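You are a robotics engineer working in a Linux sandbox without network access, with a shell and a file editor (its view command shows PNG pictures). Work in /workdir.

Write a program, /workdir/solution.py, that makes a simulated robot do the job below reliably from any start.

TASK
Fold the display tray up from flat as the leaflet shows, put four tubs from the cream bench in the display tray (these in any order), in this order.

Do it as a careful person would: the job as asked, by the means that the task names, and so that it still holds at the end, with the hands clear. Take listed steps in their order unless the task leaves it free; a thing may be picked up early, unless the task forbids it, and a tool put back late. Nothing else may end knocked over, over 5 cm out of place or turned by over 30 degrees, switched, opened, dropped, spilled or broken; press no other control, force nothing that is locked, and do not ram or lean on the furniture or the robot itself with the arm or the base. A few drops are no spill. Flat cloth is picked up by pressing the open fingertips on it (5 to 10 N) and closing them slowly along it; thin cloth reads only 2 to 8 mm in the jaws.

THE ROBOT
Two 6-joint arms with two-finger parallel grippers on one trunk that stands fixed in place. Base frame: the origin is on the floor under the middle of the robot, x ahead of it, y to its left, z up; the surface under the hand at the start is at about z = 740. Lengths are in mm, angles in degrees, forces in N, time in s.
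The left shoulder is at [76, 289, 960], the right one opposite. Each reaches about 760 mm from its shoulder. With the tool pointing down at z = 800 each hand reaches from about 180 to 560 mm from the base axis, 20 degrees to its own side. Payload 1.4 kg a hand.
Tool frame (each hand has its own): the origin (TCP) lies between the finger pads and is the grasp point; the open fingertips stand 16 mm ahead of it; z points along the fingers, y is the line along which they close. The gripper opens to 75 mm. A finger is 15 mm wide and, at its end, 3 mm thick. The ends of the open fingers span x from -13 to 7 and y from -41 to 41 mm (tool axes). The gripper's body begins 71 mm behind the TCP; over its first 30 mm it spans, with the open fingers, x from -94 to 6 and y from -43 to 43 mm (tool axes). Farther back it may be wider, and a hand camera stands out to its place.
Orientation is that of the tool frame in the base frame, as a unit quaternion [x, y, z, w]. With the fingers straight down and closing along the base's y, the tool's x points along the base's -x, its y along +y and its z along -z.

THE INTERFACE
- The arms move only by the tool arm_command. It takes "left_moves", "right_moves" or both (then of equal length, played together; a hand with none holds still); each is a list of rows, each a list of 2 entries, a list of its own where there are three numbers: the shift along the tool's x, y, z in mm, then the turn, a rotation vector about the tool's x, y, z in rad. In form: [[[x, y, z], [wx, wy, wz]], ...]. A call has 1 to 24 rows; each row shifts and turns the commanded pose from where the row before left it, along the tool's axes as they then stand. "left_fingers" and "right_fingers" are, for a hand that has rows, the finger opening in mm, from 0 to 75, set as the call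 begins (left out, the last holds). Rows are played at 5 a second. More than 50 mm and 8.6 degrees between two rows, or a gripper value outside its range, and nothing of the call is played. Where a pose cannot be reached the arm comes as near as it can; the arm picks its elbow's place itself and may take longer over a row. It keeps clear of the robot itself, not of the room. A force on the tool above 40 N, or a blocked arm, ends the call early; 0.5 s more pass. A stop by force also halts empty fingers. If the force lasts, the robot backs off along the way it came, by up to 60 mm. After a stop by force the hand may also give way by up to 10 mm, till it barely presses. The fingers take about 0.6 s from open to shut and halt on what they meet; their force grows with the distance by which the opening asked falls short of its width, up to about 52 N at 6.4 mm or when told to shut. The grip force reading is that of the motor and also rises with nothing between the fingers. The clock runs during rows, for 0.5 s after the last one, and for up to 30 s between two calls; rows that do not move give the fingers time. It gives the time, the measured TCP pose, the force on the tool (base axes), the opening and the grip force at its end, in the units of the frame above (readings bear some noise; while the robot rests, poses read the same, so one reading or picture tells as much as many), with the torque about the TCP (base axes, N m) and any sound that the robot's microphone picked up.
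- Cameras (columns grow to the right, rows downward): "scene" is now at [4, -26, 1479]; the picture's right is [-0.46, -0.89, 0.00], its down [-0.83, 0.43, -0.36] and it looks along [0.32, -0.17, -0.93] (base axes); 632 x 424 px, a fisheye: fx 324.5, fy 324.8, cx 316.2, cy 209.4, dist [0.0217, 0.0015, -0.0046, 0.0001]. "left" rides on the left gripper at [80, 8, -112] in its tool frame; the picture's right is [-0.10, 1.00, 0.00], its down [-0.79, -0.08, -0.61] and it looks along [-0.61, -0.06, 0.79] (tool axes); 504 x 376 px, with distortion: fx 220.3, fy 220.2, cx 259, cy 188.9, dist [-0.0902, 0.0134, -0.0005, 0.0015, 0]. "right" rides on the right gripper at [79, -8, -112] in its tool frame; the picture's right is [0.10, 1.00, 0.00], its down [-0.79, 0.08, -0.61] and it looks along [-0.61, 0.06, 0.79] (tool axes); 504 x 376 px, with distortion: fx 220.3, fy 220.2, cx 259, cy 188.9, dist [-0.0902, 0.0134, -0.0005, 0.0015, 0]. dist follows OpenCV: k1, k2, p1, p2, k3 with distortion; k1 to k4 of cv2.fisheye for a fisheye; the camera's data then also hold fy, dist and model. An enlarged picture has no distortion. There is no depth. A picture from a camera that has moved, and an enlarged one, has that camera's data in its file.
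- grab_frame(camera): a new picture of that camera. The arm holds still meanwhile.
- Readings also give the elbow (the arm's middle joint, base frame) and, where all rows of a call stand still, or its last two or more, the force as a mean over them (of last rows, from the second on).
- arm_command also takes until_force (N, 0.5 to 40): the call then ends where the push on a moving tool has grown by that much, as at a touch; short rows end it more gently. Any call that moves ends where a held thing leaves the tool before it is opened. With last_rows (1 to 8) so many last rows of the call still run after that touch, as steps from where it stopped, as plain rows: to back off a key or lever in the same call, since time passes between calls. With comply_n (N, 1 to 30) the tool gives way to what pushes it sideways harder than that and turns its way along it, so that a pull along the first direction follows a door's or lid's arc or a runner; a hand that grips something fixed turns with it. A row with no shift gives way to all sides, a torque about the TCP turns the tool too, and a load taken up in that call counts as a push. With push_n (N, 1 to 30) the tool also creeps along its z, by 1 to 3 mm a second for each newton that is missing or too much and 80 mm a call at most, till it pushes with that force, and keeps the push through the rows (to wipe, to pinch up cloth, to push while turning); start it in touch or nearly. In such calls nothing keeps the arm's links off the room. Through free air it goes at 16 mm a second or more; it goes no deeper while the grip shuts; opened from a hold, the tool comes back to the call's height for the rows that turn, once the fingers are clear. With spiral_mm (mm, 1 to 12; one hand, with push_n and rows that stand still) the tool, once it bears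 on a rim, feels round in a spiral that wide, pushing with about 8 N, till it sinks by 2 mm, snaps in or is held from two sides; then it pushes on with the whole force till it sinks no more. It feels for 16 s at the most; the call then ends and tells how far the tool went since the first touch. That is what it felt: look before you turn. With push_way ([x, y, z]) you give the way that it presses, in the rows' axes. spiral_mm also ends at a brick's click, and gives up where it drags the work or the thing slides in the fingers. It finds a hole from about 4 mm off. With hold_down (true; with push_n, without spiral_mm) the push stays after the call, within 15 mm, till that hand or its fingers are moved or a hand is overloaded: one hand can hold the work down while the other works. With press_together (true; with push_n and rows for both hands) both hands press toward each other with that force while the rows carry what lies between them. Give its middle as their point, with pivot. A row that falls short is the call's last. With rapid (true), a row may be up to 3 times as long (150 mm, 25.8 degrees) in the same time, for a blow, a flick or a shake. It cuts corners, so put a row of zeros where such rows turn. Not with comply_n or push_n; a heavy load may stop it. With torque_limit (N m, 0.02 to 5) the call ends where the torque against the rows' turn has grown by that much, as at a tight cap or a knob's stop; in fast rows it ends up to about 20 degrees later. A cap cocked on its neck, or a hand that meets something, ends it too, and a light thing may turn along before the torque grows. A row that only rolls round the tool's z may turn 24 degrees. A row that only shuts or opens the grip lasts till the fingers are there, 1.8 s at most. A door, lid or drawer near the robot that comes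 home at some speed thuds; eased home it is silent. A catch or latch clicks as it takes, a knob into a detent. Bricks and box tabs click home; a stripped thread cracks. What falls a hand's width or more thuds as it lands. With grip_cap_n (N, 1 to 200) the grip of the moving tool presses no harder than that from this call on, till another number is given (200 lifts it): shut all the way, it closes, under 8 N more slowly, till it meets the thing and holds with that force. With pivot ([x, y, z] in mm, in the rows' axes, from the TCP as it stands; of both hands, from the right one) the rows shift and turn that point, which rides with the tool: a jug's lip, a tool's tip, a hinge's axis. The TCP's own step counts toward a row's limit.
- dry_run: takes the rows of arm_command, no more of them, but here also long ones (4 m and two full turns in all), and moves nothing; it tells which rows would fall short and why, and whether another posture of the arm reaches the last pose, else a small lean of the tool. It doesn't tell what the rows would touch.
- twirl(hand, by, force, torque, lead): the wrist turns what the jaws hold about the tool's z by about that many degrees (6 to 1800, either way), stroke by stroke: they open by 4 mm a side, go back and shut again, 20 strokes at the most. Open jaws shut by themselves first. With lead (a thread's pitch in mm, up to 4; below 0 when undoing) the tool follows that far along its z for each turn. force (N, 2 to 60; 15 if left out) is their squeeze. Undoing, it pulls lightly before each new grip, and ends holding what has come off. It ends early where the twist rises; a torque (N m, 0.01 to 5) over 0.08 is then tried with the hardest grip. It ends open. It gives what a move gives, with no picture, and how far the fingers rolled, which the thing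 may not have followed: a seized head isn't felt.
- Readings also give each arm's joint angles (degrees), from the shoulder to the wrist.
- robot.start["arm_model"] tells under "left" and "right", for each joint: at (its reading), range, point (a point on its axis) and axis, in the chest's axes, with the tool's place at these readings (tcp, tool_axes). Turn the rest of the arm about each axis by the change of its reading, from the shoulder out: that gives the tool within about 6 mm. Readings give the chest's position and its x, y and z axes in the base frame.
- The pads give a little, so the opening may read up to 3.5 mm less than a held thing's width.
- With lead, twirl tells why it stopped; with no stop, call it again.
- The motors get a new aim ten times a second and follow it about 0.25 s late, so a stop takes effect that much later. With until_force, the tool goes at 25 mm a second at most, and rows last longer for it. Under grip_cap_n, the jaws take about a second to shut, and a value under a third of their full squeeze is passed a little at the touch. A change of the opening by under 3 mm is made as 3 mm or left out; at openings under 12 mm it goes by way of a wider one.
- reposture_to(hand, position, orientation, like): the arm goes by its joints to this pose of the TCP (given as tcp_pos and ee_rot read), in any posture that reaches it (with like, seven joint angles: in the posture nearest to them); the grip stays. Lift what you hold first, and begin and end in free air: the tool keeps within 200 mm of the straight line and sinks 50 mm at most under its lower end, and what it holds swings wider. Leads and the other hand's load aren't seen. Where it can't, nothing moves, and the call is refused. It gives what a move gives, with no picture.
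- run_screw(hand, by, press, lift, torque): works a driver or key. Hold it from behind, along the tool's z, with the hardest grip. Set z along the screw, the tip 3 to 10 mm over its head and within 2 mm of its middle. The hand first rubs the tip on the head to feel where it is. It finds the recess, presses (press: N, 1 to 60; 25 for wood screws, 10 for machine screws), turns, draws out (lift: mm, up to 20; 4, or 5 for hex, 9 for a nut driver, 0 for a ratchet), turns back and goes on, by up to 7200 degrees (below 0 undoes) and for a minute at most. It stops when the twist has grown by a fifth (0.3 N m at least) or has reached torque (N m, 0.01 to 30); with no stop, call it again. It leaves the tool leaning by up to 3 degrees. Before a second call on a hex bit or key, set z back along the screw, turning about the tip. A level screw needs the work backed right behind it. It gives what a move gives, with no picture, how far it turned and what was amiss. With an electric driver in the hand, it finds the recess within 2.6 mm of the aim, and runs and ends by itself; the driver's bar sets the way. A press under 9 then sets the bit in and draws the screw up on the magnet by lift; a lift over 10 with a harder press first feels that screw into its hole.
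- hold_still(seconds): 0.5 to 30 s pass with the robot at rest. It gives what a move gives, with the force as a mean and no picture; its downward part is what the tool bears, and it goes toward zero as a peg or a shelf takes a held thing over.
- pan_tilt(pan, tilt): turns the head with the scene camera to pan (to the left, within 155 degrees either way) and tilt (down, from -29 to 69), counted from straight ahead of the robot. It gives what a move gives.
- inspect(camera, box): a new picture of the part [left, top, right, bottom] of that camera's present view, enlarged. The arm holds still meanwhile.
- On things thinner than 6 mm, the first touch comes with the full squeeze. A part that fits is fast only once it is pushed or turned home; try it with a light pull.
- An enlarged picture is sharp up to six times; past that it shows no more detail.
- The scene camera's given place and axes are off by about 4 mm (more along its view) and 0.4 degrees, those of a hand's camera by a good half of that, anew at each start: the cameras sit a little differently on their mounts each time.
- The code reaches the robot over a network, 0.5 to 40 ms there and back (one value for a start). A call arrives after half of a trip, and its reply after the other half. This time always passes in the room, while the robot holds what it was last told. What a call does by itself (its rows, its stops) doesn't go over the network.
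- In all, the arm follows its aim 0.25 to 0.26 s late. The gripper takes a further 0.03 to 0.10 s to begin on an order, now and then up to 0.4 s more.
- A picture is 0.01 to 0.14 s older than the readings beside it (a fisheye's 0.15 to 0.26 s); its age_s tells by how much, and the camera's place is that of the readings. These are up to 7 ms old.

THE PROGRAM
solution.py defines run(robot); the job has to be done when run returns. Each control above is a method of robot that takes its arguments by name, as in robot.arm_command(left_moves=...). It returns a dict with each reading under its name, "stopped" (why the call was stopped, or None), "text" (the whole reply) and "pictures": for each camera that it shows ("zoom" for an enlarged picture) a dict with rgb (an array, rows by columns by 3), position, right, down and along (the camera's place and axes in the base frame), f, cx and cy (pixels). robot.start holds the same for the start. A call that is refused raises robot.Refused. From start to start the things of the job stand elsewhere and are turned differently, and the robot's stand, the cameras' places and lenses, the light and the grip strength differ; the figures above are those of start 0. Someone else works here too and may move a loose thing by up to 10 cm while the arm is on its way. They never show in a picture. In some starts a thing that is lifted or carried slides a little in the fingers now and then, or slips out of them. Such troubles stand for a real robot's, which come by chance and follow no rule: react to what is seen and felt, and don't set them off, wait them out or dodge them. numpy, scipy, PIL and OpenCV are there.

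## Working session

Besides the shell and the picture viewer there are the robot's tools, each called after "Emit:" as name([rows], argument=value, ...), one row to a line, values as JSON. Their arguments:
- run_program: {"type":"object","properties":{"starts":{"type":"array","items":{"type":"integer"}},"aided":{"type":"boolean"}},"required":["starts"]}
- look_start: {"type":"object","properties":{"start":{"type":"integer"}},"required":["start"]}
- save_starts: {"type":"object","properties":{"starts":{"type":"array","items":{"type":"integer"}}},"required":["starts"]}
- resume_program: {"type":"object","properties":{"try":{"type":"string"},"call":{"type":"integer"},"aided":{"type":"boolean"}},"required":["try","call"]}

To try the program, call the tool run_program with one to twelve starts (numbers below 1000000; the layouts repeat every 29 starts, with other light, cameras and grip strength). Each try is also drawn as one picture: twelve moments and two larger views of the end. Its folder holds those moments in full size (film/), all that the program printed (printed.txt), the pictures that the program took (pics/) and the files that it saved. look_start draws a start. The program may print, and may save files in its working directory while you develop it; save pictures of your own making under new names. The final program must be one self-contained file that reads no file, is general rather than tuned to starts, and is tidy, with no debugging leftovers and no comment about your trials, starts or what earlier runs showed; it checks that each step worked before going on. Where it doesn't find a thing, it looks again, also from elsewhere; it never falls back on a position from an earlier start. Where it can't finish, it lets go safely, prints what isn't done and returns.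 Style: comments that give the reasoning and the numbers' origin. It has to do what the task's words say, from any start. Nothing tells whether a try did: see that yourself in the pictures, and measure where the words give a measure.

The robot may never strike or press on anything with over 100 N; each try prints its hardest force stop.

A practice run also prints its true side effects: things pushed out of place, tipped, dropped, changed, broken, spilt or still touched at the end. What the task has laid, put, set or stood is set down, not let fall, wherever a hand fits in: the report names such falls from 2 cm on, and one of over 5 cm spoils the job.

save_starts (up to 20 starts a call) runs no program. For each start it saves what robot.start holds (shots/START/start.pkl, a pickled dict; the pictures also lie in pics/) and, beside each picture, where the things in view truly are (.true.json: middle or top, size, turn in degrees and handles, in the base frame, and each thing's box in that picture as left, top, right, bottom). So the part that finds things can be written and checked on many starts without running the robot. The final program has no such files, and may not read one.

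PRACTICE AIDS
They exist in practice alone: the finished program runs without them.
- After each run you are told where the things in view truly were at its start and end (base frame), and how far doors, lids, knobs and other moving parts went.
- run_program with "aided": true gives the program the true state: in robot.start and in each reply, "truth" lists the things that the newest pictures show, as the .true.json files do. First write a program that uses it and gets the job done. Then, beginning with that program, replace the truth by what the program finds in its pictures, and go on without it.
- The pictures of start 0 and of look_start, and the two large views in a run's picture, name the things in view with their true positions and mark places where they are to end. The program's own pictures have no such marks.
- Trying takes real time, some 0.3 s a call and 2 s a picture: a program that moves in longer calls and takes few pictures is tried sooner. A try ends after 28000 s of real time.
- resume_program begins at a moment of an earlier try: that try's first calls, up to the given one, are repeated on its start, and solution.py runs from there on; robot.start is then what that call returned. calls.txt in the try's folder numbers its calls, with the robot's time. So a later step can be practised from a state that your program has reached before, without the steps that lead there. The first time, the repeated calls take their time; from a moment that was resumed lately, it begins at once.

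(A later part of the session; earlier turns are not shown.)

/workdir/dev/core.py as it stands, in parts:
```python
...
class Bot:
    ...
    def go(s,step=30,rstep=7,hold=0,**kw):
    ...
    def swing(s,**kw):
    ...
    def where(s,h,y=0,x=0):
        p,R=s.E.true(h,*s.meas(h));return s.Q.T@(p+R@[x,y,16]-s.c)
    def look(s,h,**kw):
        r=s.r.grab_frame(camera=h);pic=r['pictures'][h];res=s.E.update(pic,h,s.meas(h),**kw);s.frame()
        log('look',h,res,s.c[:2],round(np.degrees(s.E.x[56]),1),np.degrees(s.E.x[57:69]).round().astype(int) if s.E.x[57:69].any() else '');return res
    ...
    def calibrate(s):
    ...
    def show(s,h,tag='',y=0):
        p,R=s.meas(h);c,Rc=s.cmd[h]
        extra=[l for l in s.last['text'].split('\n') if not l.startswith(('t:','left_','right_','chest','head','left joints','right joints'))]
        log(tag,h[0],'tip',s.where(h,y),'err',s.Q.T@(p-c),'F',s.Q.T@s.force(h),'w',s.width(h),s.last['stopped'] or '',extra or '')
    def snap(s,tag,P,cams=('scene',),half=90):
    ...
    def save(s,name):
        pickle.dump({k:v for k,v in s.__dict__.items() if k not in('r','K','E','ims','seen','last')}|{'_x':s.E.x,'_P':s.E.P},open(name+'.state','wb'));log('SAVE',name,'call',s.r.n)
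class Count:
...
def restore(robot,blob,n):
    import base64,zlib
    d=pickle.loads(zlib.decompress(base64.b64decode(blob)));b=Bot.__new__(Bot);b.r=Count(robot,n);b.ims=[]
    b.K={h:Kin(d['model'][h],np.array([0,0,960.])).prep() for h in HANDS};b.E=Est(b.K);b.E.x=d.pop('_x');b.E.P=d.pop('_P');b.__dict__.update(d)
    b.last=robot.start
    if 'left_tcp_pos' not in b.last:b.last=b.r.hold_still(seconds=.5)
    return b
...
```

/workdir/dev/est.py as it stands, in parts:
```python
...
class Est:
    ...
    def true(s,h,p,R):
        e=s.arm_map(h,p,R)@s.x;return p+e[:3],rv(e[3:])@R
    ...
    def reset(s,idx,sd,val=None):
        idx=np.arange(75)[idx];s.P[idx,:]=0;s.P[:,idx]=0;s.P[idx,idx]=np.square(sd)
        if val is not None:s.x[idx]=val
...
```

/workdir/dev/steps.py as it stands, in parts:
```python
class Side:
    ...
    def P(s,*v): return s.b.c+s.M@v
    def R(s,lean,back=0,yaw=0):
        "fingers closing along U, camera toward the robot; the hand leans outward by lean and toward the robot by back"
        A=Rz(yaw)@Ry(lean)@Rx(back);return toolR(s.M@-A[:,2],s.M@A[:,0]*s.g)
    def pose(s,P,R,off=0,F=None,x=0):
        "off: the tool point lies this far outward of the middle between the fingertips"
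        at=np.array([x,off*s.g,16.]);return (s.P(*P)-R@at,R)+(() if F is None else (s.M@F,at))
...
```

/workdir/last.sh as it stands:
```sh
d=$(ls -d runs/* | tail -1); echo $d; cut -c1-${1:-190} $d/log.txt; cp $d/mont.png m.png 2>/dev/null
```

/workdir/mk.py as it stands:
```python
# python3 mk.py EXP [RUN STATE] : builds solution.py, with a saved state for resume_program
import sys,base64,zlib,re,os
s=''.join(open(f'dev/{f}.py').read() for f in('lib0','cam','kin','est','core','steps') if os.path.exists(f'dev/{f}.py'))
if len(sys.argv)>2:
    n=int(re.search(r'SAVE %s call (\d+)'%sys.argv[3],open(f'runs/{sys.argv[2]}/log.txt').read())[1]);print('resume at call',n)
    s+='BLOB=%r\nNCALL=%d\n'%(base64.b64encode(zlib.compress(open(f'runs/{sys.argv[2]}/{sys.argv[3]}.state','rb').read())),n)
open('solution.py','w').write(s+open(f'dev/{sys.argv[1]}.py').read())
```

View /workdir/m.png

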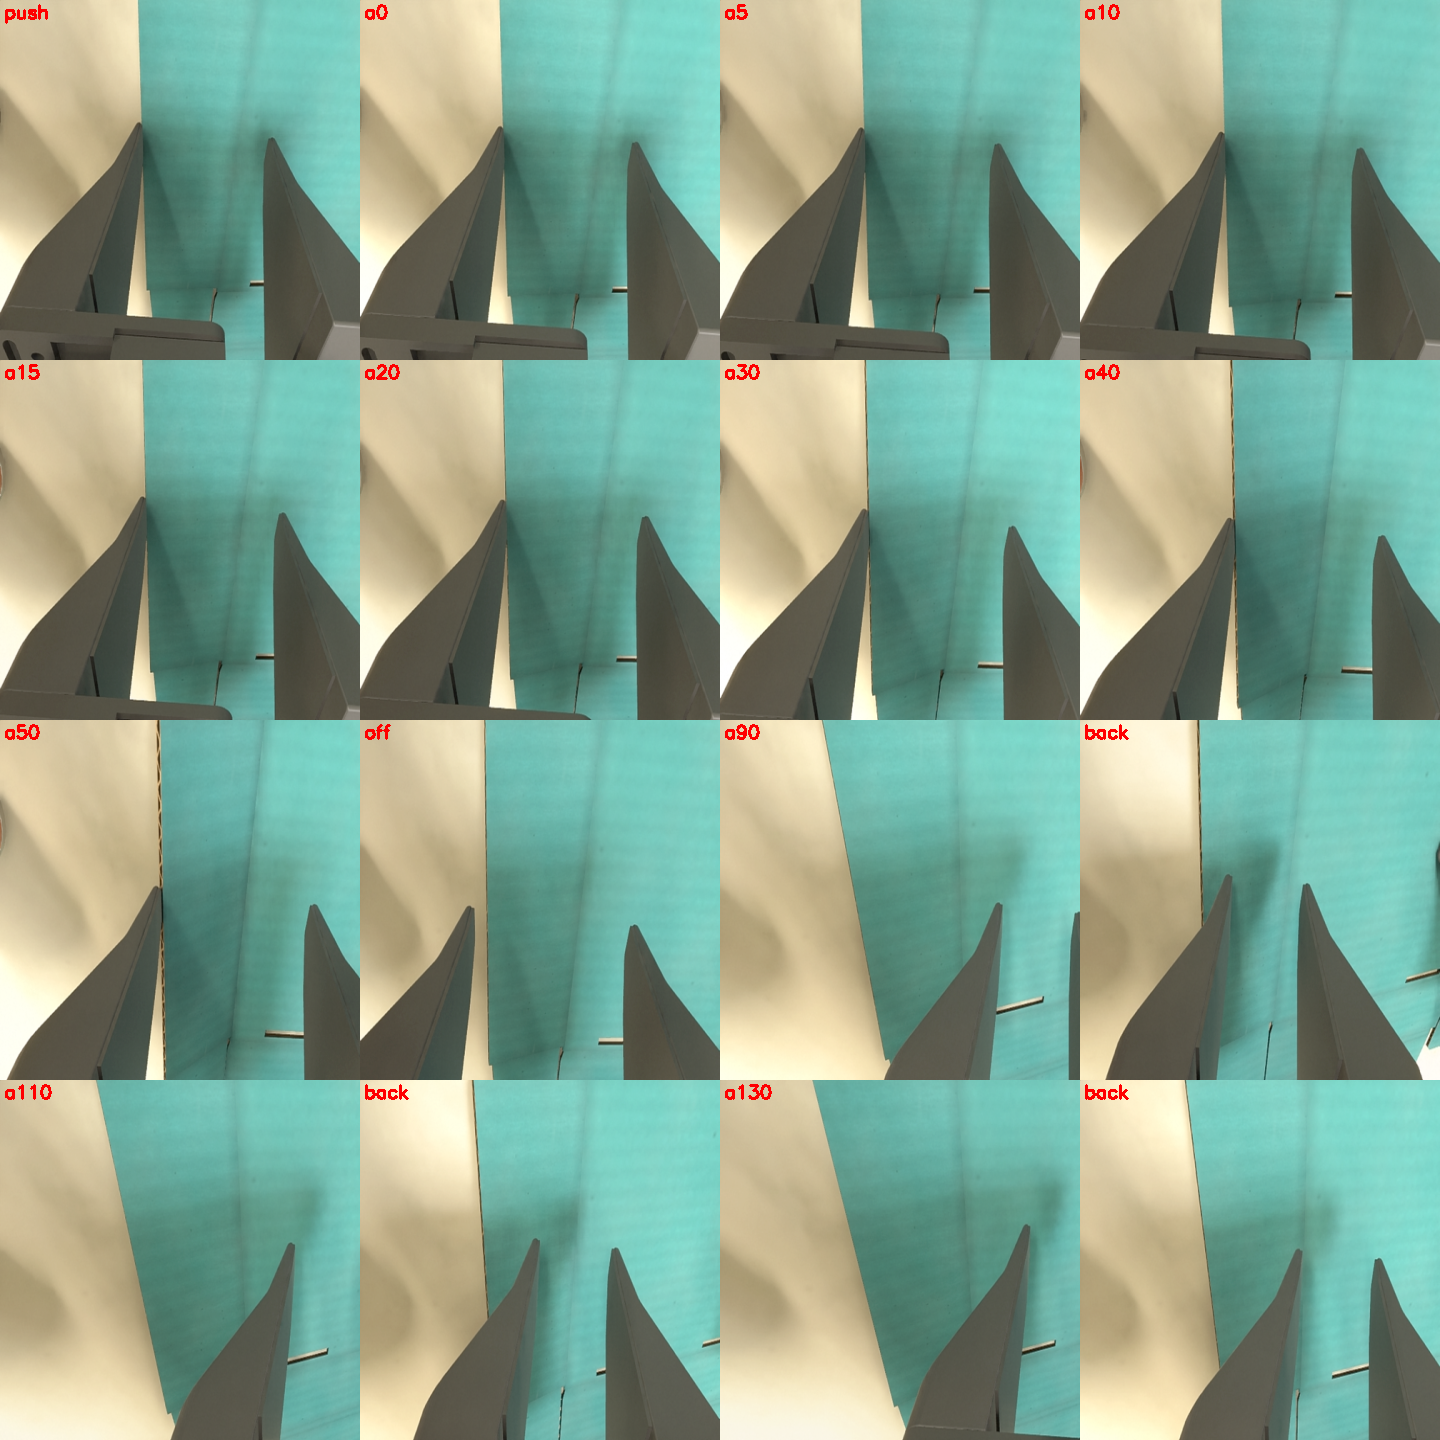

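```bash
cd /workdir
cat > dev/e10.py <<'E'
def run(robot):
    if 'BLOB' in globals():b=restore(robot,BLOB,NCALL)
    else:b=Bot(Count(robot));b.calibrate();b.save('cal')
    S=Side(b,'right');h,o=S.h,S.o;w=60
    RH=S.R(-38);RW=S.R(5)
    H=lambda f:S.pose([-10,0,5],RH,0,[f,0,-22])
    V=S.P(100,0,20);C=(h,);W=lambda U,z,F=None:S.pose([U,0,z],RW,w/2,F)
    b.go(**{h:W(134,12),h+'_fingers':w})
    b.go(**{h:W(132,2,[0,0,-5])},step=5);S.show(h,'down',w/2);z0=S.where(h,w/2)[2]
    b.go(**{h:W(128,z0,[-13,0,-7]),o:H(6)},step=5);S.show(h,'push',w/2);U0=S.where(h,w/2)[0]
    def up(a):
        t=np.radians(a);fn=13;ft=min(a/2,6)
        return W(U0-48+48*np.cos(t),z0+48*np.sin(t),[-fn*np.cos(t)-ft*np.sin(t),0,-fn*np.sin(t)+ft*np.cos(t)])
    b.go(**{h:[up(a) for a in range(0,61,5)]},step=6);S.show(h,'up',w/2);b.snap('up',V,C,60)
    b.go(**{h:W(125,58),o:H(0)},step=10);S.show(h,'off',w/2);b.snap('off',V,C,60)
    b.r.hold_still(seconds=10);b.snap('10s',V,C,60)
    w=60;RW=S.R(20)
    b.go(**{h:[W(135,50),W(130,8)]});b.save('half')
    def at(a,f):
        a=np.radians(a);F=[-f*np.sin(a),0,f*np.cos(a)]
        return W(81.5+36*np.cos(a)+1.5*np.sin(a),z0+36*np.sin(a),F)
    last=25
    for a in (70,90,105,120,135):
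        b.go(**{h:[at(u,7) for u in np.linspace(last,a,7)]},step=8);S.show(h,f'a{a}',w/2);b.snap(f'a{a}',V,C,60)
        last=a-50
        b.go(**{h:[at(u,0) for u in np.linspace(a,last,5)]},step=8);S.show(h,'back',w/2);b.snap(f'back',V,C,60)
    for i in range(3):b.r.hold_still(seconds=20);b.snap('20s',V,C,60)
    S.show(o,'holder')
E
python3 mk.py e10 019_start3 held
```

```text
resume at call 36
```

Emit:
resume_program(try="019_start3", call=36, aided=true)

```text
start 3: the program ran to its end; ended at 150 s after 36 calls; force stops 0; side effects: tub tray is still touched; tub tray back is still touched; picture: runs/021_start3/film.png
truly, at the start (base frame, mm): display tray middle [435.0, -38.0, 741.0], turned 167.0 degrees; tub middle [502.0, 242.0, 780.0], turned -120.0 degrees; display tray inside top [434.0, -42.0, 743.0], turned 167.0 degrees; tub middle [570.0, -294.0, 780.0], turned -97.0 degrees; tub middle [582.0, 367.0, 780.0], turned -109.0 degrees; tub middle [374.0, -246.0, 780.0], turned -115.0 degrees; display tray back wall middle [411.0, -141.0, 741.0], turned to 0.0 degrees (shut 90.0, open 0.0); display tray right back ear middle [293.0, -112.0, 741.0], turned to -0.0 degrees (shut 90.0, open 0.0); display tray right outer wall middle [325.0, -12.0, 741.0], turned to 0.0 degrees (shut 90.0, open 0.0); display tray right wall top middle [299.0, -6.0, 741.0], turned to 0.0 degrees (shut 90.0, open 0.0); display tray left back ear middle [529.0, -168.0, 741.0], turned to 0.0 degrees (shut 90.0, open 0.0); display tray right inner wall middle [273.0, 0.0, 741.0], turned to 0.0 degrees (shut 90.0, open 0.0); display tray left outer wall middle [544.0, -64.0, 741.0], turned to 0.0 degrees (shut 90.0, open 0.0); display tray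 left wall top middle [571.0, -70.0, 741.0], turned to 0.0 degrees (shut 90.0, open 0.0); display tray front wall middle [459.0, 65.0, 741.0], turned to 0.0 degrees (shut 90.0, open 0.0); display tray left inner wall middle [597.0, -77.0, 741.0], turned to 0.0 degrees (shut 90.0, open 0.0)
truly, at the end (base frame, mm): display tray middle [435.0, -41.0, 741.0], turned 167.0 degrees; tub middle [502.0, 242.0, 780.0], turned -120.0 degrees; display tray inside top [434.0, -44.0, 743.0], turned 167.0 degrees; tub middle [570.0, -294.0, 780.0], turned -97.0 degrees; tub middle [582.0, 367.0, 780.0], turned -109.0 degrees; tub middle [374.0, -246.0, 780.0], turned -115.0 degrees; display tray back wall middle [415.0, -124.0, 765.0], turned to 80.3 degrees (shut 90.0, open 0.0); display tray front wall middle [459.0, 62.0, 742.0], turned to 0.0 degrees (shut 90.0, open 0.0); display tray right outer wall middle [325.0, -15.0, 741.0], turned to 0.0 degrees (shut 90.0, open 0.0); display tray left outer wall middle [544.0, -66.0, 741.0], turned to 0.0 degrees (shut 90.0, open 0.0); display tray right back ear middle [297.0, -96.0, 764.0], turned to -1.1 degrees (shut 90.0, open 0.0); display tray left back ear middle [533.0, -152.0, 764.0], turned to -1.1 degrees (shut 90.0, open 0.0); display tray right wall top middle [299.0, -8.0, 742.0], turned to -0.0 degrees (shut 90.0, open 0.0); display tray right front ear middle [340.0, 89.0, 742.0], turned to 0.0 degrees (shut 90.0, open 0.0); display tray left wall top middle [571.0, -73.0, 742.0], turned to -0.0 degrees (shut 90.0, open 0.0); display tray left front ear middle [577.0, 33.0, 742.0], turned to 0.0 degrees (shut 90.0, open 0.0)
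truly, parts that move: display tray back wall turns from 90 (shut) to 0 (open) degrees: 0 at the start, 0 to 136.2 on the way, 80.3 at the end; display tray right back ear turns from 90 (shut) to 0 (open) degrees: -0 at the start, -2.5 to -0 on the way, -1.1 at the end; display tray right outer wall turns from 90 (shut) to 0 (open) degrees: 0 at the start, 0 to 0 on the way, 0 at the end; display tray right wall top turns from 90 (shut) to 0 (open) degrees: 0 at the start, 0 to 0 on the way, -0 at the end; display tray left back ear turns from 90 (shut) to 0 (open) degrees: 0 at the start, -2.5 to 0 on the way, -1.1 at the end; display tray right inner wall turns from 90 (shut) to 0 (open) degrees: 0 at the start, 0 to 0 on the way, -0 at the end; display tray left outer wall turns from 90 (shut) to 0 (open) degrees: 0 at the start, 0 to 0 on the way, 0 at the end; display tray left wall top turns from 90 (shut) to 0 (open) degrees: 0 at the start, 0 to 0 on the way, -0 at the end
```

```bash
cd /workdir && sh last.sh
```

```text
runs/021_start3
down r tip [133.7  -2.1   2. ] lean [ 5.  -0.5] err [ 0.8 -2.2  3.2] F [-0.   1.8  4.8] w 60.3 0.0 
push r tip [123.   -1.8   2.7] lean [ 5.9 -0.7] err [33.2 -7.2 -4.8] F [13.3 -3.5  3.8] w 61.2 5.2 
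up r tip [100.6  -2.6  44.3] lean [ 4.2 -0.3] err [35.3 -6.9 -2.8] F [12.3 -2.2  7.8] w 60.9 4.0 
SNAP up ([435.0, -39.0, 741.0], 167.0, 0) {'back wall': 59.8}
off r tip [120.3  -1.2  54.9] lean [ 5.6 -0. ] err [-4.5 -1.1 -2.7] F [-4.1  4.  -1. ] w 60.3 0.0 
SNAP off ([435.0, -39.0, 741.0], 167.0, 0) {'back wall': 26.9}
SNAP 10s ([435.0, -40.0, 741.0], 167.0, 0) {'back wall': 26.9}
SAVE half call 46
a70 r tip [89.7  1.3 38.8] lean [21.2  0.1] err [13.8 -1.2 -7. ] F [ 6.7 -5.1 -3.6] w 60.7 2.9 
SNAP a70 ([435.0, -40.0, 741.0], 167.0, 0) {'back wall': 73.5}
back r tip [118.1  -0.9  15. ] lean [19.3 -0.2] err [ 2.  -0.5  0.3] F [-0.4 -0.5  2.8] w 60.3 0.0 
SNAP back ([435.0, -40.0, 741.0], 167.0, 0) {'back wall': 35.2}
a90 r tip [78.7 -0.9 40.3] lean [21.2 -0.4] err [14.6 -3.1 -5.8] F [ 7.4 -4.8 -1.7] w 60.7 2.4 
SNAP a90 ([435.0, -40.0, 741.0], 167.0, 0) {'back wall': 90.9}
back r tip [112.5  -2.9  24. ] lean [19.2 -0.4] err [ 2.2 -2.3 -1.5] F [-2.2  3.1 -1.8] w 60.3 0.0 
SNAP back ([435.0, -40.0, 741.0], 167.0, 0) {'back wall': 44.8}
a105 r tip [69.9 -1.6 39.6] lean [21.2 -0.3] err [13.4 -3.4 -3.2] F [ 8.1 -3.3  2.5] w 60.5 2.1 
SNAP a105 ([435.0, -40.0, 741.0], 167.0, 0) {'back wall': 105.0}
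back r tip [106.4  -2.   30.3] lean [18.9 -0.4] err [ 2.6 -1.6 -1.7] F [-2.7  3.2 -2.2] w 60.3 0.1 
SNAP back ([435.0, -40.0, 741.0], 167.0, 0) {'back wall': 54.8}
a120 r tip [58.5 -2.6 36.4] lean [21.8 -0.8] err [ 8. -4.  0.] F [ 6.2 -3.4  3.9] w 60.5 1.1 
SNAP a120 ([435.0, -40.0, 741.0], 167.0, 0) {'back wall': 123.9}
back r tip [98.1 -2.7 33.7] lean [19.  -0.4] err [ 2.5 -2.3 -2.5] F [-2.2  2.8 -3. ] w 60.3 0.0 
SNAP back ([435.0, -40.0, 741.0], 167.0, 0) {'back wall': 65.5}
a135 r tip [52.  -2.9 30.6] lean [21.6 -0.8] err [ 5.1 -3.8  2.9] F [ 6.4 -3.3  8.3] w 60.3 0.3 
SNAP a135 ([435.0, -40.0, 741.0], 167.0, 0) {'back wall': 136.2, 'left back ear': -2.5, 'right back ear': -2.5}
back r tip [87.3 -2.  36. ] lean [19.4 -0.7] err [ 1.  -1.6 -2.2] F [-1.7  4.4 -1.5] w 60.3 0.4 
SNAP back ([435.0, -40.0, 741.0], 167.0, 0) {'back wall': 81.2, 'right back ear': -1.2, 'left back ear': -1.2}
SNAP 20s ([435.0, -40.0, 741.0], 167.0, 0) {'back wall': 80.3, 'right back ear': -1.2, 'left back ear': -1.2}
SNAP 20s ([435.0, -40.0, 741.0], 167.0, 0) {'back wall': 80.3, 'right back ear': -1.1, 'left back ear': -1.1}
SNAP 20s ([435.0, -41.0, 741.0], 167.0, 0) {'back wall': 80.3, 'right back ear': -1.1, 'left back ear': -1.1}
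holder l tip [-14.2  -4.    2.9] lean [-37.9  -0.9] err [23.4  0.5 38.1] F [-5.  -0.7 25.2] w 0.0 36.5 
```

View /workdir/m.png

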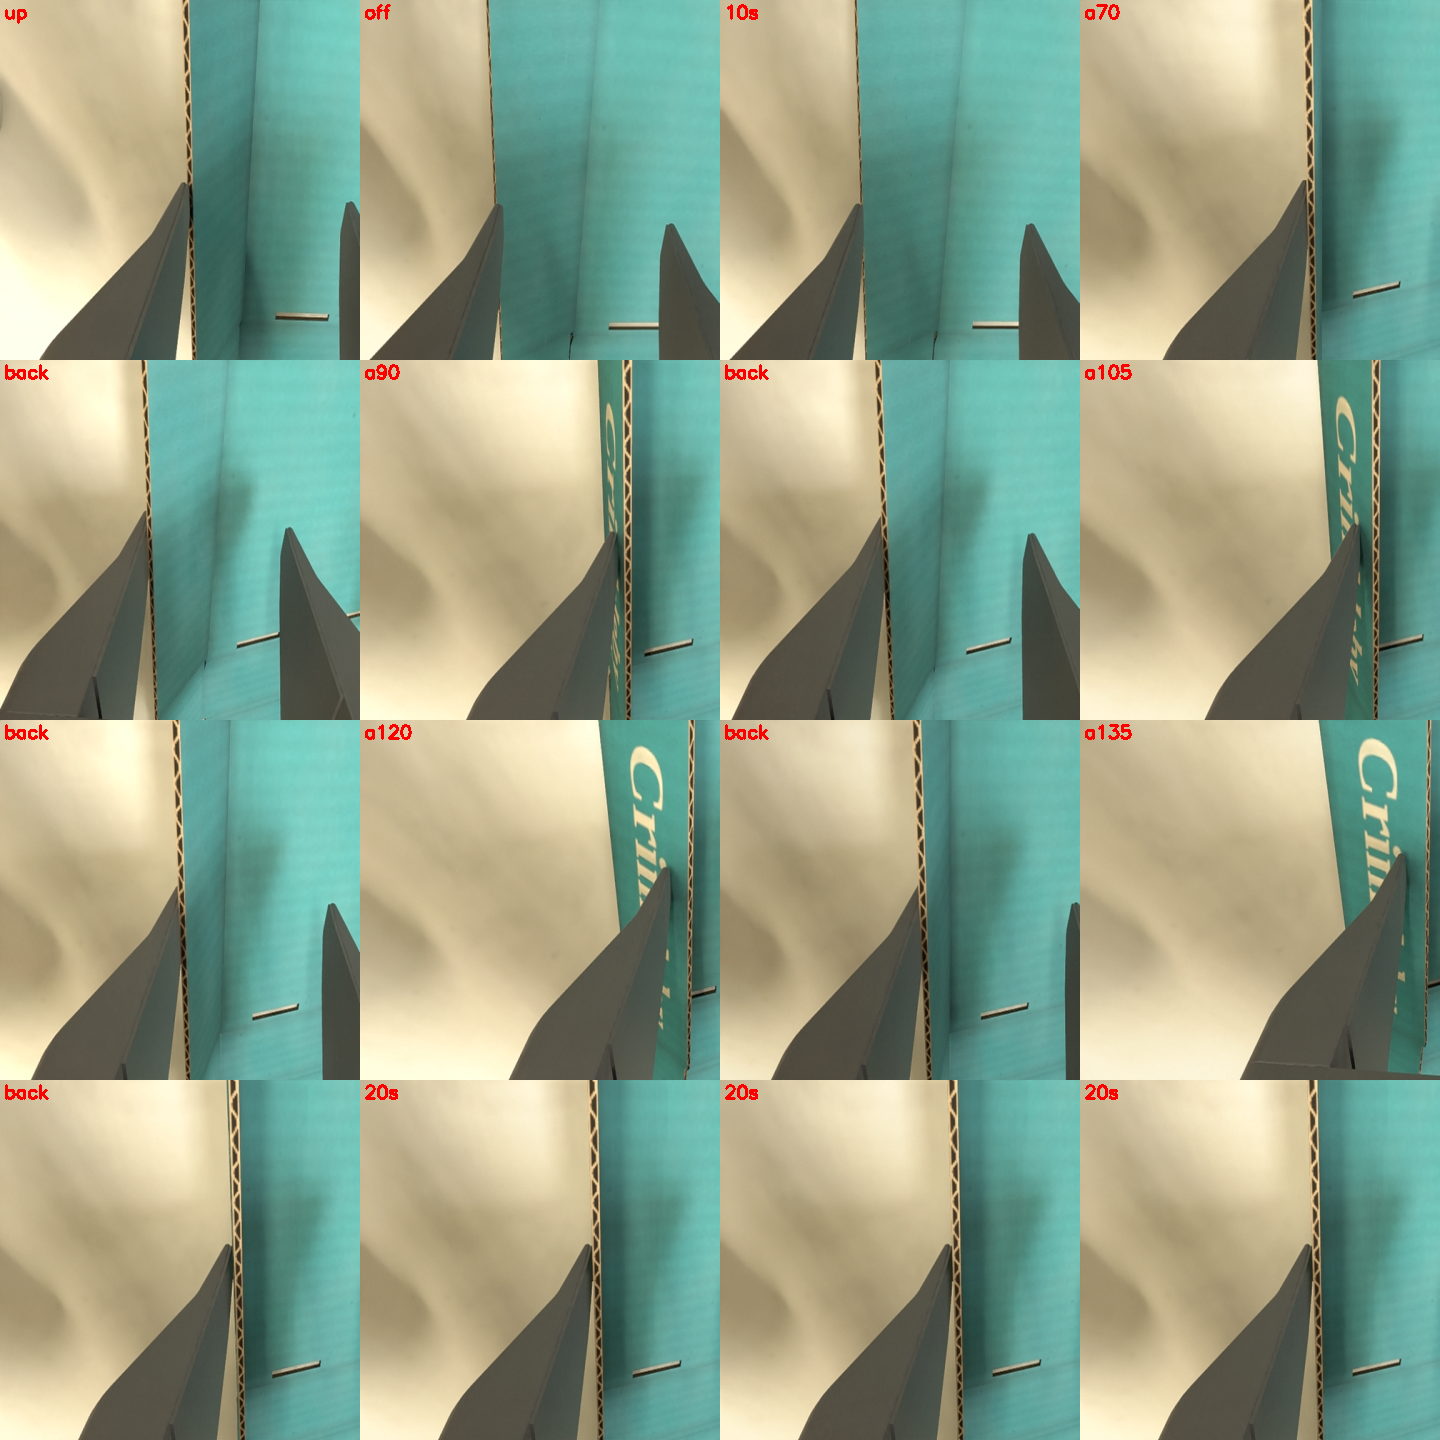

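```bash
cd /workdir
ls runs/021_start3 runs/021_start3/film; python3 -c "
import cv2;im=cv2.imread('runs/021_start3/film.png');print(im.shape)"
```

```text
runs/021_start3:
calls.txt
film
film.png
half.state
log.txt
mont.png
pics
printed.txt
solution.py

runs/021_start3/film:
00_42s.png
01_51s.png
02_63s.png
03_63s.png
04_69s.png
05_77s.png
06_83s.png
07_109s.png
08_129s.png
09_129s.png
10_150s.png
11_150s.png
(1000, 1280, 3)
```

View /workdir/runs/021_start3/film.png

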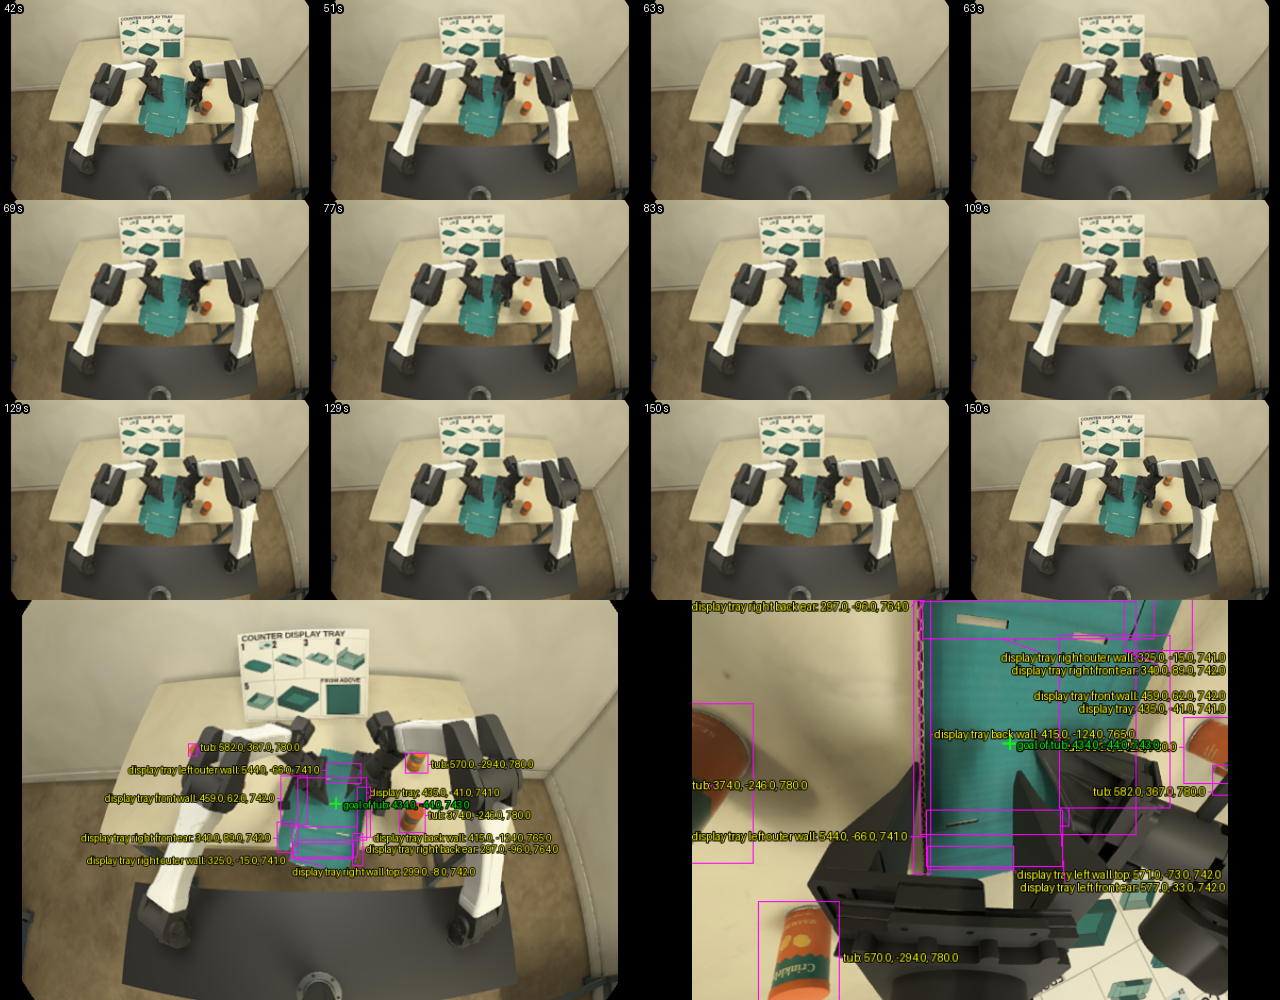

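```bash
cd /workdir
cat >> dev/steps.py <<'E'
def cs(a): return np.array([np.cos(np.radians(a)),0,np.sin(np.radians(a))])
def holder(S,push=0): return S.pose([-10,0,4],S.R(-25),0,[push,0,-22])
def hold(S):
    b=S.b;R=S.R(-25)
    b.swing(**{S.o:S.pose([-10,0,90],R),S.h:S.pose([150,0,110],S.R(5)),S.o+'_fingers':0})
    b.go(**{S.o:S.pose([-10,0,12],R)})
    b.go(**{S.o:[S.pose([-10,0,4],R,0,[0,0,-3]),holder(S)]},step=6);S.show(S.o,'hold')
def unhold(S):
    b=S.b;R=S.R(-25)
    b.go(**{S.o:S.pose([-10,0,8],R)},step=8);b.go(**{S.o:S.pose([-20,0,100],R)})
def lift(S,hinge,length,fn,ft,to):
    b,h=S.b,S.h;w=60;R=S.R(5);W=lambda P,F=None:S.pose(P,R,w/2,F);edge=hinge+length
    b.go(**{h:[W([edge+5,0,70]),W([edge+5,0,12])],h+'_fingers':w})
    b.go(**{h:W([edge+3,0,1],[0,0,-5])},step=5);S.show(h,'down',w/2);z0=S.where(h,w/2)[2]
    b.go(**{h:W([edge-1.5,0,z0],[-max(fn,10),0,-7]),S.o:holder(S,fn/2)},step=5);S.show(h,'push',w/2);U0=S.where(h,w/2)[0]
    b.go(**{h:[W([U0-length,0,z0]+length*cs(a),-fn*cs(a)+min(a/12,1)*ft*cs(a+90)) for a in range(0,to+1,5)]},step=8);S.show(h,'up',w/2)
    ok=b.last[h+'_grip_force'];b.snap('up',S.P(hinge+20,0,30),(h,),70)
    b.go(**{h:W([U0-length,0,z0]+(length+18)*cs(to-10)),S.o:holder(S)},step=12)
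    return z0
def wall(S,peak=165):
    b,h=S.b,S.h;z0=lift(S,81.5,48,13,6,65);R=S.R(30);V=S.P(90,0,25)
    b.go(**{h:[S.pose([140,0,60],S.R(20)),S.pose([136,0,10],R)],h+'_fingers':0});b.snap('second',V,(h,),70);b.save('second'+h)
    at=lambda a,f:S.pose([81.5,0,z0+.5]+36*cs(a)+3.5*cs(a-90),R,0,f*cs(a+90))
    b.go(**{h:[at(a,5.5) for a in np.linspace(25,peak,15)]},step=8);S.show(h,'over');b.snap('over',V,(h,),90)
    b.go(**{h:[at(a,0) for a in np.linspace(peak,75,8)]+[S.pose([110,0,80],R)]},step=12);b.snap('rest',V,(h,),110)
def ear(S,v,gap=15):
    "v: +1 for the far ear, -1 for the near one"
    b,h=S.b,S.h;R=S.R(0,20 if v>0 else 0);z=24;r=50 if v>0 else 36;V=S.P(70,85*v,25)
    def at(a,w,z=z,d=5):
        c,s_=np.cos(np.radians(a)),np.sin(np.radians(a))
        return S.pose([81.5-r*s_+d*c,v*(85+r*c+d*s_),z],R,-w/2)
    b.go(**{h:[at(0,75,80,16),at(0,75,z,16)],h+'_fingers':75});b.snap('ear',V,(h,),90)
    b.go(**{h:[at(a,75) for a in range(0,121,10)]},step=12);S.show(h,'120',-37.5);b.snap('120',V,(h,),90)
    def pinch(w): return S.pose([83,v*(85-r*.95),z],R,w/2)
    b.go(**{h:[at(135,75),at(150,75)]},step=12);b.snap('150',V,(h,),90)
    b.go(**{h:S.pose([83-gap/2,v*(85-r*.95),z],R),h+'_fingers':gap},step=8);S.show(h,'pinch',gap/2);b.snap('pinch',V,(h,),90)
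    b.go(**{h:S.pose([83-gap/2,v*(85-r*.95),80],R),h+'_fingers':gap+6},step=15);b.snap('rest',V,(h,),110)
E
cat > dev/e10.py <<'E'
def run(robot):
    b=restore(robot,BLOB,NCALL)
    S=Side(b,'right');hold(S);b.E.reset(slice(54,57),[3,3,.02]);b.look(S.h)
    wall(S);b.save('wall1')
    ear(S,-1);ear(S,1)
E
python3 mk.py e10 019_start3 cal
```

```text
resume at call 32
```

Emit:
resume_program(try="019_start3", call=32, aided=true)

```text
start 3: the program ran to its end; ended at 80 s after 36 calls; force stops 1, the hardest at 40 N; side effects: tub tray is still touched; picture: runs/022_start3/film.png
truly, at the start (base frame, mm): display tray middle [435.0, -38.0, 741.0], turned 167.0 degrees; tub middle [502.0, 242.0, 780.0], turned -120.0 degrees; display tray inside top [434.0, -42.0, 743.0], turned 167.0 degrees; tub middle [570.0, -294.0, 780.0], turned -97.0 degrees; tub middle [582.0, 367.0, 780.0], turned -109.0 degrees; tub middle [374.0, -246.0, 780.0], turned -115.0 degrees; display tray back wall middle [411.0, -141.0, 741.0], turned to 0.0 degrees (shut 90.0, open 0.0); display tray right back ear middle [293.0, -112.0, 741.0], turned to -0.0 degrees (shut 90.0, open 0.0); display tray right outer wall middle [325.0, -12.0, 741.0], turned to 0.0 degrees (shut 90.0, open 0.0); display tray right wall top middle [299.0, -6.0, 741.0], turned to 0.0 degrees (shut 90.0, open 0.0); display tray left back ear middle [529.0, -168.0, 741.0], turned to 0.0 degrees (shut 90.0, open 0.0); display tray right inner wall middle [273.0, 0.0, 741.0], turned to 0.0 degrees (shut 90.0, open 0.0); display tray left outer wall middle [544.0, -64.0, 741.0], turned to 0.0 degrees (shut 90.0, open 0.0); display tray left wall top middle [571.0, -70.0, 741.0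], turned to 0.0 degrees (shut 90.0, open 0.0); display tray front wall middle [459.0, 65.0, 741.0], turned to 0.0 degrees (shut 90.0, open 0.0); display tray left inner wall middle [597.0, -77.0, 741.0], turned to 0.0 degrees (shut 90.0, open 0.0)
truly, at the end (base frame, mm): display tray middle [436.0, -28.0, 741.0], turned 167.0 degrees; tub middle [502.0, 242.0, 780.0], turned -120.0 degrees; display tray inside top [435.0, -32.0, 743.0], turned 167.0 degrees; tub middle [570.0, -294.0, 780.0], turned -97.0 degrees; tub middle [582.0, 367.0, 780.0], turned -109.0 degrees; tub middle [369.0, -257.0, 780.0], turned -114.0 degrees; display tray back wall middle [412.0, -128.0, 753.0], turned to 28.5 degrees (shut 90.0, open 0.0); display tray front wall middle [460.0, 75.0, 742.0], turned to 0.0 degrees (shut 90.0, open 0.0); display tray left back ear middle [531.0, -155.0, 752.0], turned to -1.2 degrees (shut 90.0, open 0.0); display tray right outer wall middle [326.0, -2.0, 742.0], turned to 1.0 degrees (shut 90.0, open 0.0); display tray left outer wall middle [545.0, -53.0, 742.0], turned to 0.8 degrees (shut 90.0, open 0.0); display tray right wall top middle [299.0, 4.0, 742.0], turned to 0.0 degrees (shut 90.0, open 0.0); display tray left wall top middle [572.0, -60.0, 742.0], turned to -0.0 degrees (shut 90.0, open 0.0); display tray right front ear middle [341.0, 101.0, 742.0], turned to 0.0 degrees (shut 90.0, open 0.0); display tray left front ear middle [578.0, 46.0, 742.0], turned to 0.0 degrees (shut 90.0, open 0.0); display tray right inner wall middle [273.0, 10.0, 743.0], turned to 0.0 degrees (shut 90.0, open 0.0)
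truly, parts that move: display tray back wall turns from 90 (shut) to 0 (open) degrees: 0 at the start, 0 to 62.2 on the way, 28.5 at the end; display tray right back ear turns from 90 (shut) to 0 (open) degrees: -0 at the start, -1.5 to -0 on the way, -1.2 at the end; display tray right outer wall turns from 90 (shut) to 0 (open) degrees: 0 at the start, 0 to 1 on the way, 1 at the end; display tray right wall top turns from 90 (shut) to 0 (open) degrees: 0 at the start, 0 to 0 on the way, 0 at the end; display tray left back ear turns from 90 (shut) to 0 (open) degrees: 0 at the start, -1.3 to 0 on the way, -1.2 at the end; display tray right inner wall turns from 90 (shut) to 0 (open) degrees: 0 at the start, 0 to 0 on the way, 0 at the end; display tray left outer wall turns from 90 (shut) to 0 (open) degrees: 0 at the start, 0 to 0.8 on the way, 0.8 at the end; display tray left wall top turns from 90 (shut) to 0 (open) degrees: 0 at the start, 0 to 0 on the way, -0 at the end
```

```bash
cd /workdir && sh last.sh
```

```text
runs/022_start3
hold l tip [-13.7  -4.1   2.3] lean [-24.6  -0.8] err [19.8 -0.7 30.1] F [-2.5 -0.6 26.3] w 0.0 39.6 
look right (86, 134) [436.3 -41.5] -13.8 
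down r tip [136.3  -1.6   1.2] lean [ 4.5 -0.5] err [ 2.7 -1.8  3.1] F [ 1.7 -1.8  6.2] w 60.1 0.1 
push r tip [122.8  -1.8   2.2] lean [ 5.8 -0.7] err [33.  -7.2 -4.6] F [11.2  0.5  4.4] w 60.9 4.7 
up r tip [98.1 -2.5 45.1] lean [ 4.  -0.3] err [34.2 -6.6 -1.9] F [11.7 -3.4  8.6] w 60.7 4.0 
SNAP up ([435.0, -38.0, 741.0], 167.0, 0) {'back wall': 62.2}
!! stopped in row 5 (right hand): the force on the tool passed its limit at 40 N (the readings are from after the stop); the commanded pose is now the measured one []
SNAP second ([435.0, -38.0, 741.0], 167.0, 0) {'back wall': 28.2}
SAVE secondright call 44
over r tip [55.6 -4.2  5.8] lean [27.1 -0.1] err [ 3.6 -3.3 -2.9] F [ 0.6 -0.3  2.9] w 0.0 0.0 
SNAP over ([436.0, -27.0, 741.0], 167.0, 0) {'back wall': 28.8}
SNAP rest ([436.0, -27.0, 741.0], 167.0, 0) {'back wall': 28.8}
SAVE wall1 call 48
SNAP ear ([436.0, -28.0, 741.0], 167.0, 0) {'right back ear': -1.5, 'back wall': 28.1}
120 r tip [ 49.5 -70.8  18. ] lean [-1.3  0.5] err [ 1.3  0.  -5.1] F [ 1.7 -3.3  1.3] w 75.0 0.1 
SNAP 120 ([436.0, -28.0, 741.0], 167.0, 0) {'right back ear': -1.5, 'back wall': 28.0}
SNAP 150 ([436.0, -28.0, 741.0], 167.0, 0) {'back wall': 28.0, 'right back ear': -1.5}
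pinch r tip [108.2 -55.   22.4] lean [-6.5 -0.7] err [23.7 -4.2 -2.9] F [10.1 -3.   3.2] w 15.8 3.2 
SNAP pinch ([436.0, -28.0, 741.0], 167.0, 0) {'back wall': 30.4, 'right back ear': -1.5}
SNAP rest ([436.0, -27.0, 741.0], 167.0, 0) {'back wall': 28.5, 'right back ear': -1.4}
SNAP ear ([436.0, -28.0, 741.0], 167.0, 0) {'left back ear': -1.3, 'back wall': 23.8}
120 r tip [42.3 60.7 13.8] lean [-2.1 19.2] err [ 6.  -3.2 -8.8] F [-3.3  3.6 -3. ] w 74.8 0.1 
SNAP 120 ([436.0, -28.0, 741.0], 167.0, 0) {'back wall': 23.9, 'left back ear': -1.3}
SNAP 150 ([436.0, -28.0, 741.0], 167.0, 0) {'back wall': 23.9, 'left back ear': -1.3, 'right back ear': -1.4}
pinch r tip [104.8  40.1  24.1] lean [-5.4 21.2] err [20.3  2.3 -1.1] F [ 9.5 -2.4  6.3] w 18.0 12.9 
SNAP pinch ([436.0, -28.0, 741.0], 167.0, 0) {'back wall': 34.8, 'left back ear': -1.2, 'right outer wall': 1.0, 'left outer wall': 0.8, 'right back ear': -1.2}
SNAP rest ([436.0, -28.0, 741.0], 167.0, 0) {'back wall': 28.5, 'left back ear': -1.2, 'right outer wall': 1.0, 'left outer wall': 0.8}
```

View /workdir/m.png

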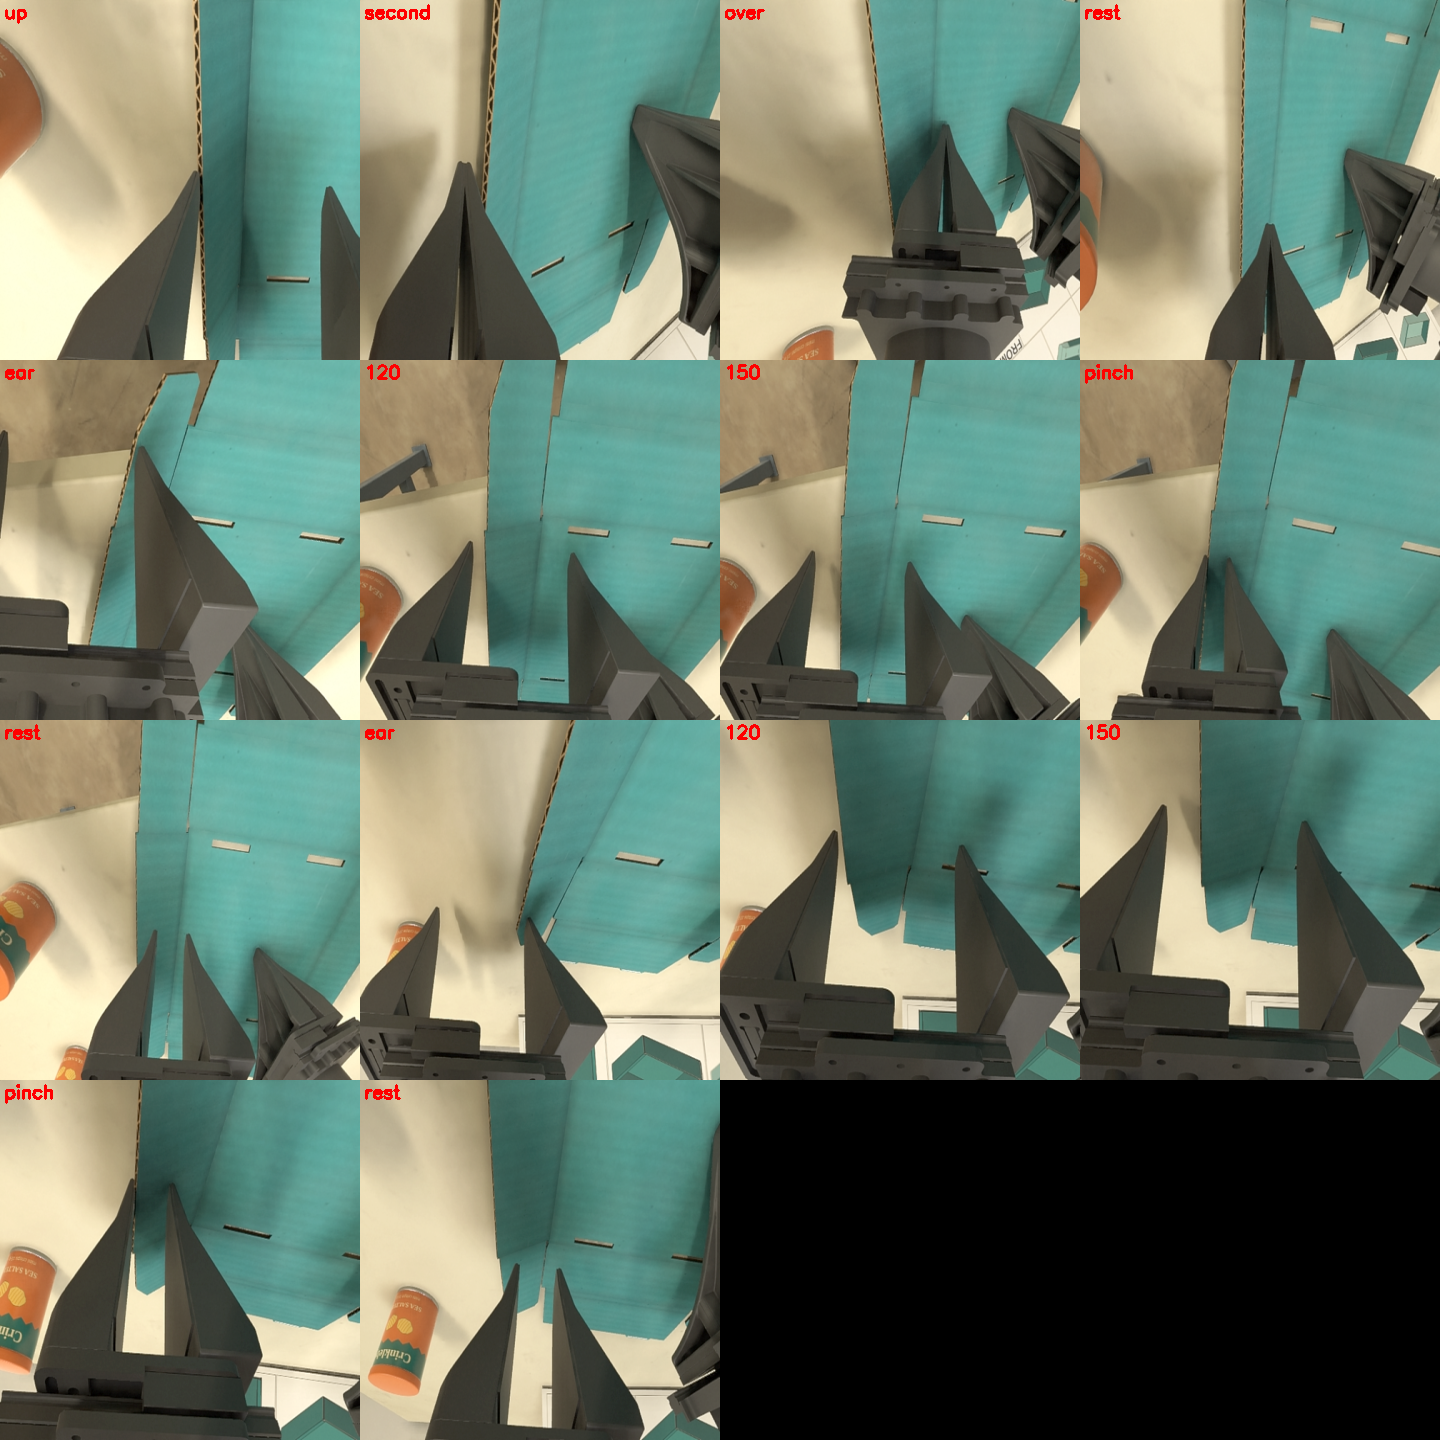

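```bash
cd /workdir && ls runs/019_start3/pics | head -20; python3 - <<'E'
import cv2,glob,numpy as np,json
a=cv2.imread(sorted(glob.glob('runs/019_start3/pics/*scene.png'))[-1])
ims=[]
for s in (0,4,7,12,13,16,19,23,27):
    import pickle
    st=pickle.load(open(f'shots/{s}/start.pkl','rb'))
    for c in('left','right'):
        f=glob.glob(f'shots/{s}/**/*{c}.true.json',recursive=True)[0]
        for t in json.load(open(f))['things']:
            if t['name']=='tub':
                l,tp,r,bt=t['box'];u,v=(l+r)//2,(tp+bt)//2
                if 40<u<464 and 40<v<336: ims.append(cv2.resize(st['pictures'][c]['rgb'][v-40:v+40,u-40:u+40,::-1],(210,210),interpolation=cv2.INTER_CUBIC))
ims=(ims*3)[:12];top=np.vstack([np.hstack(ims[:6]),np.hstack(ims[6:])])
cv2.imwrite('m.png',np.vstack([cv2.resize(a,(1260,845)),top]))
E
```

```text
000_left.json
000_left.png
000_right.json
000_right.png
000_scene.json
000_scene.png
003_scene.json
003_scene.png
004_zoom.json
004_zoom.png
007_zoom.json
007_zoom.png
008_left.json
008_left.png
012_left.json
012_left.png
015_left.json
015_left.png
019_left.json
019_left.pngTraceback (most recent call last):
  File "<stdin>", line 11, in <module>
KeyError: 'box'
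```

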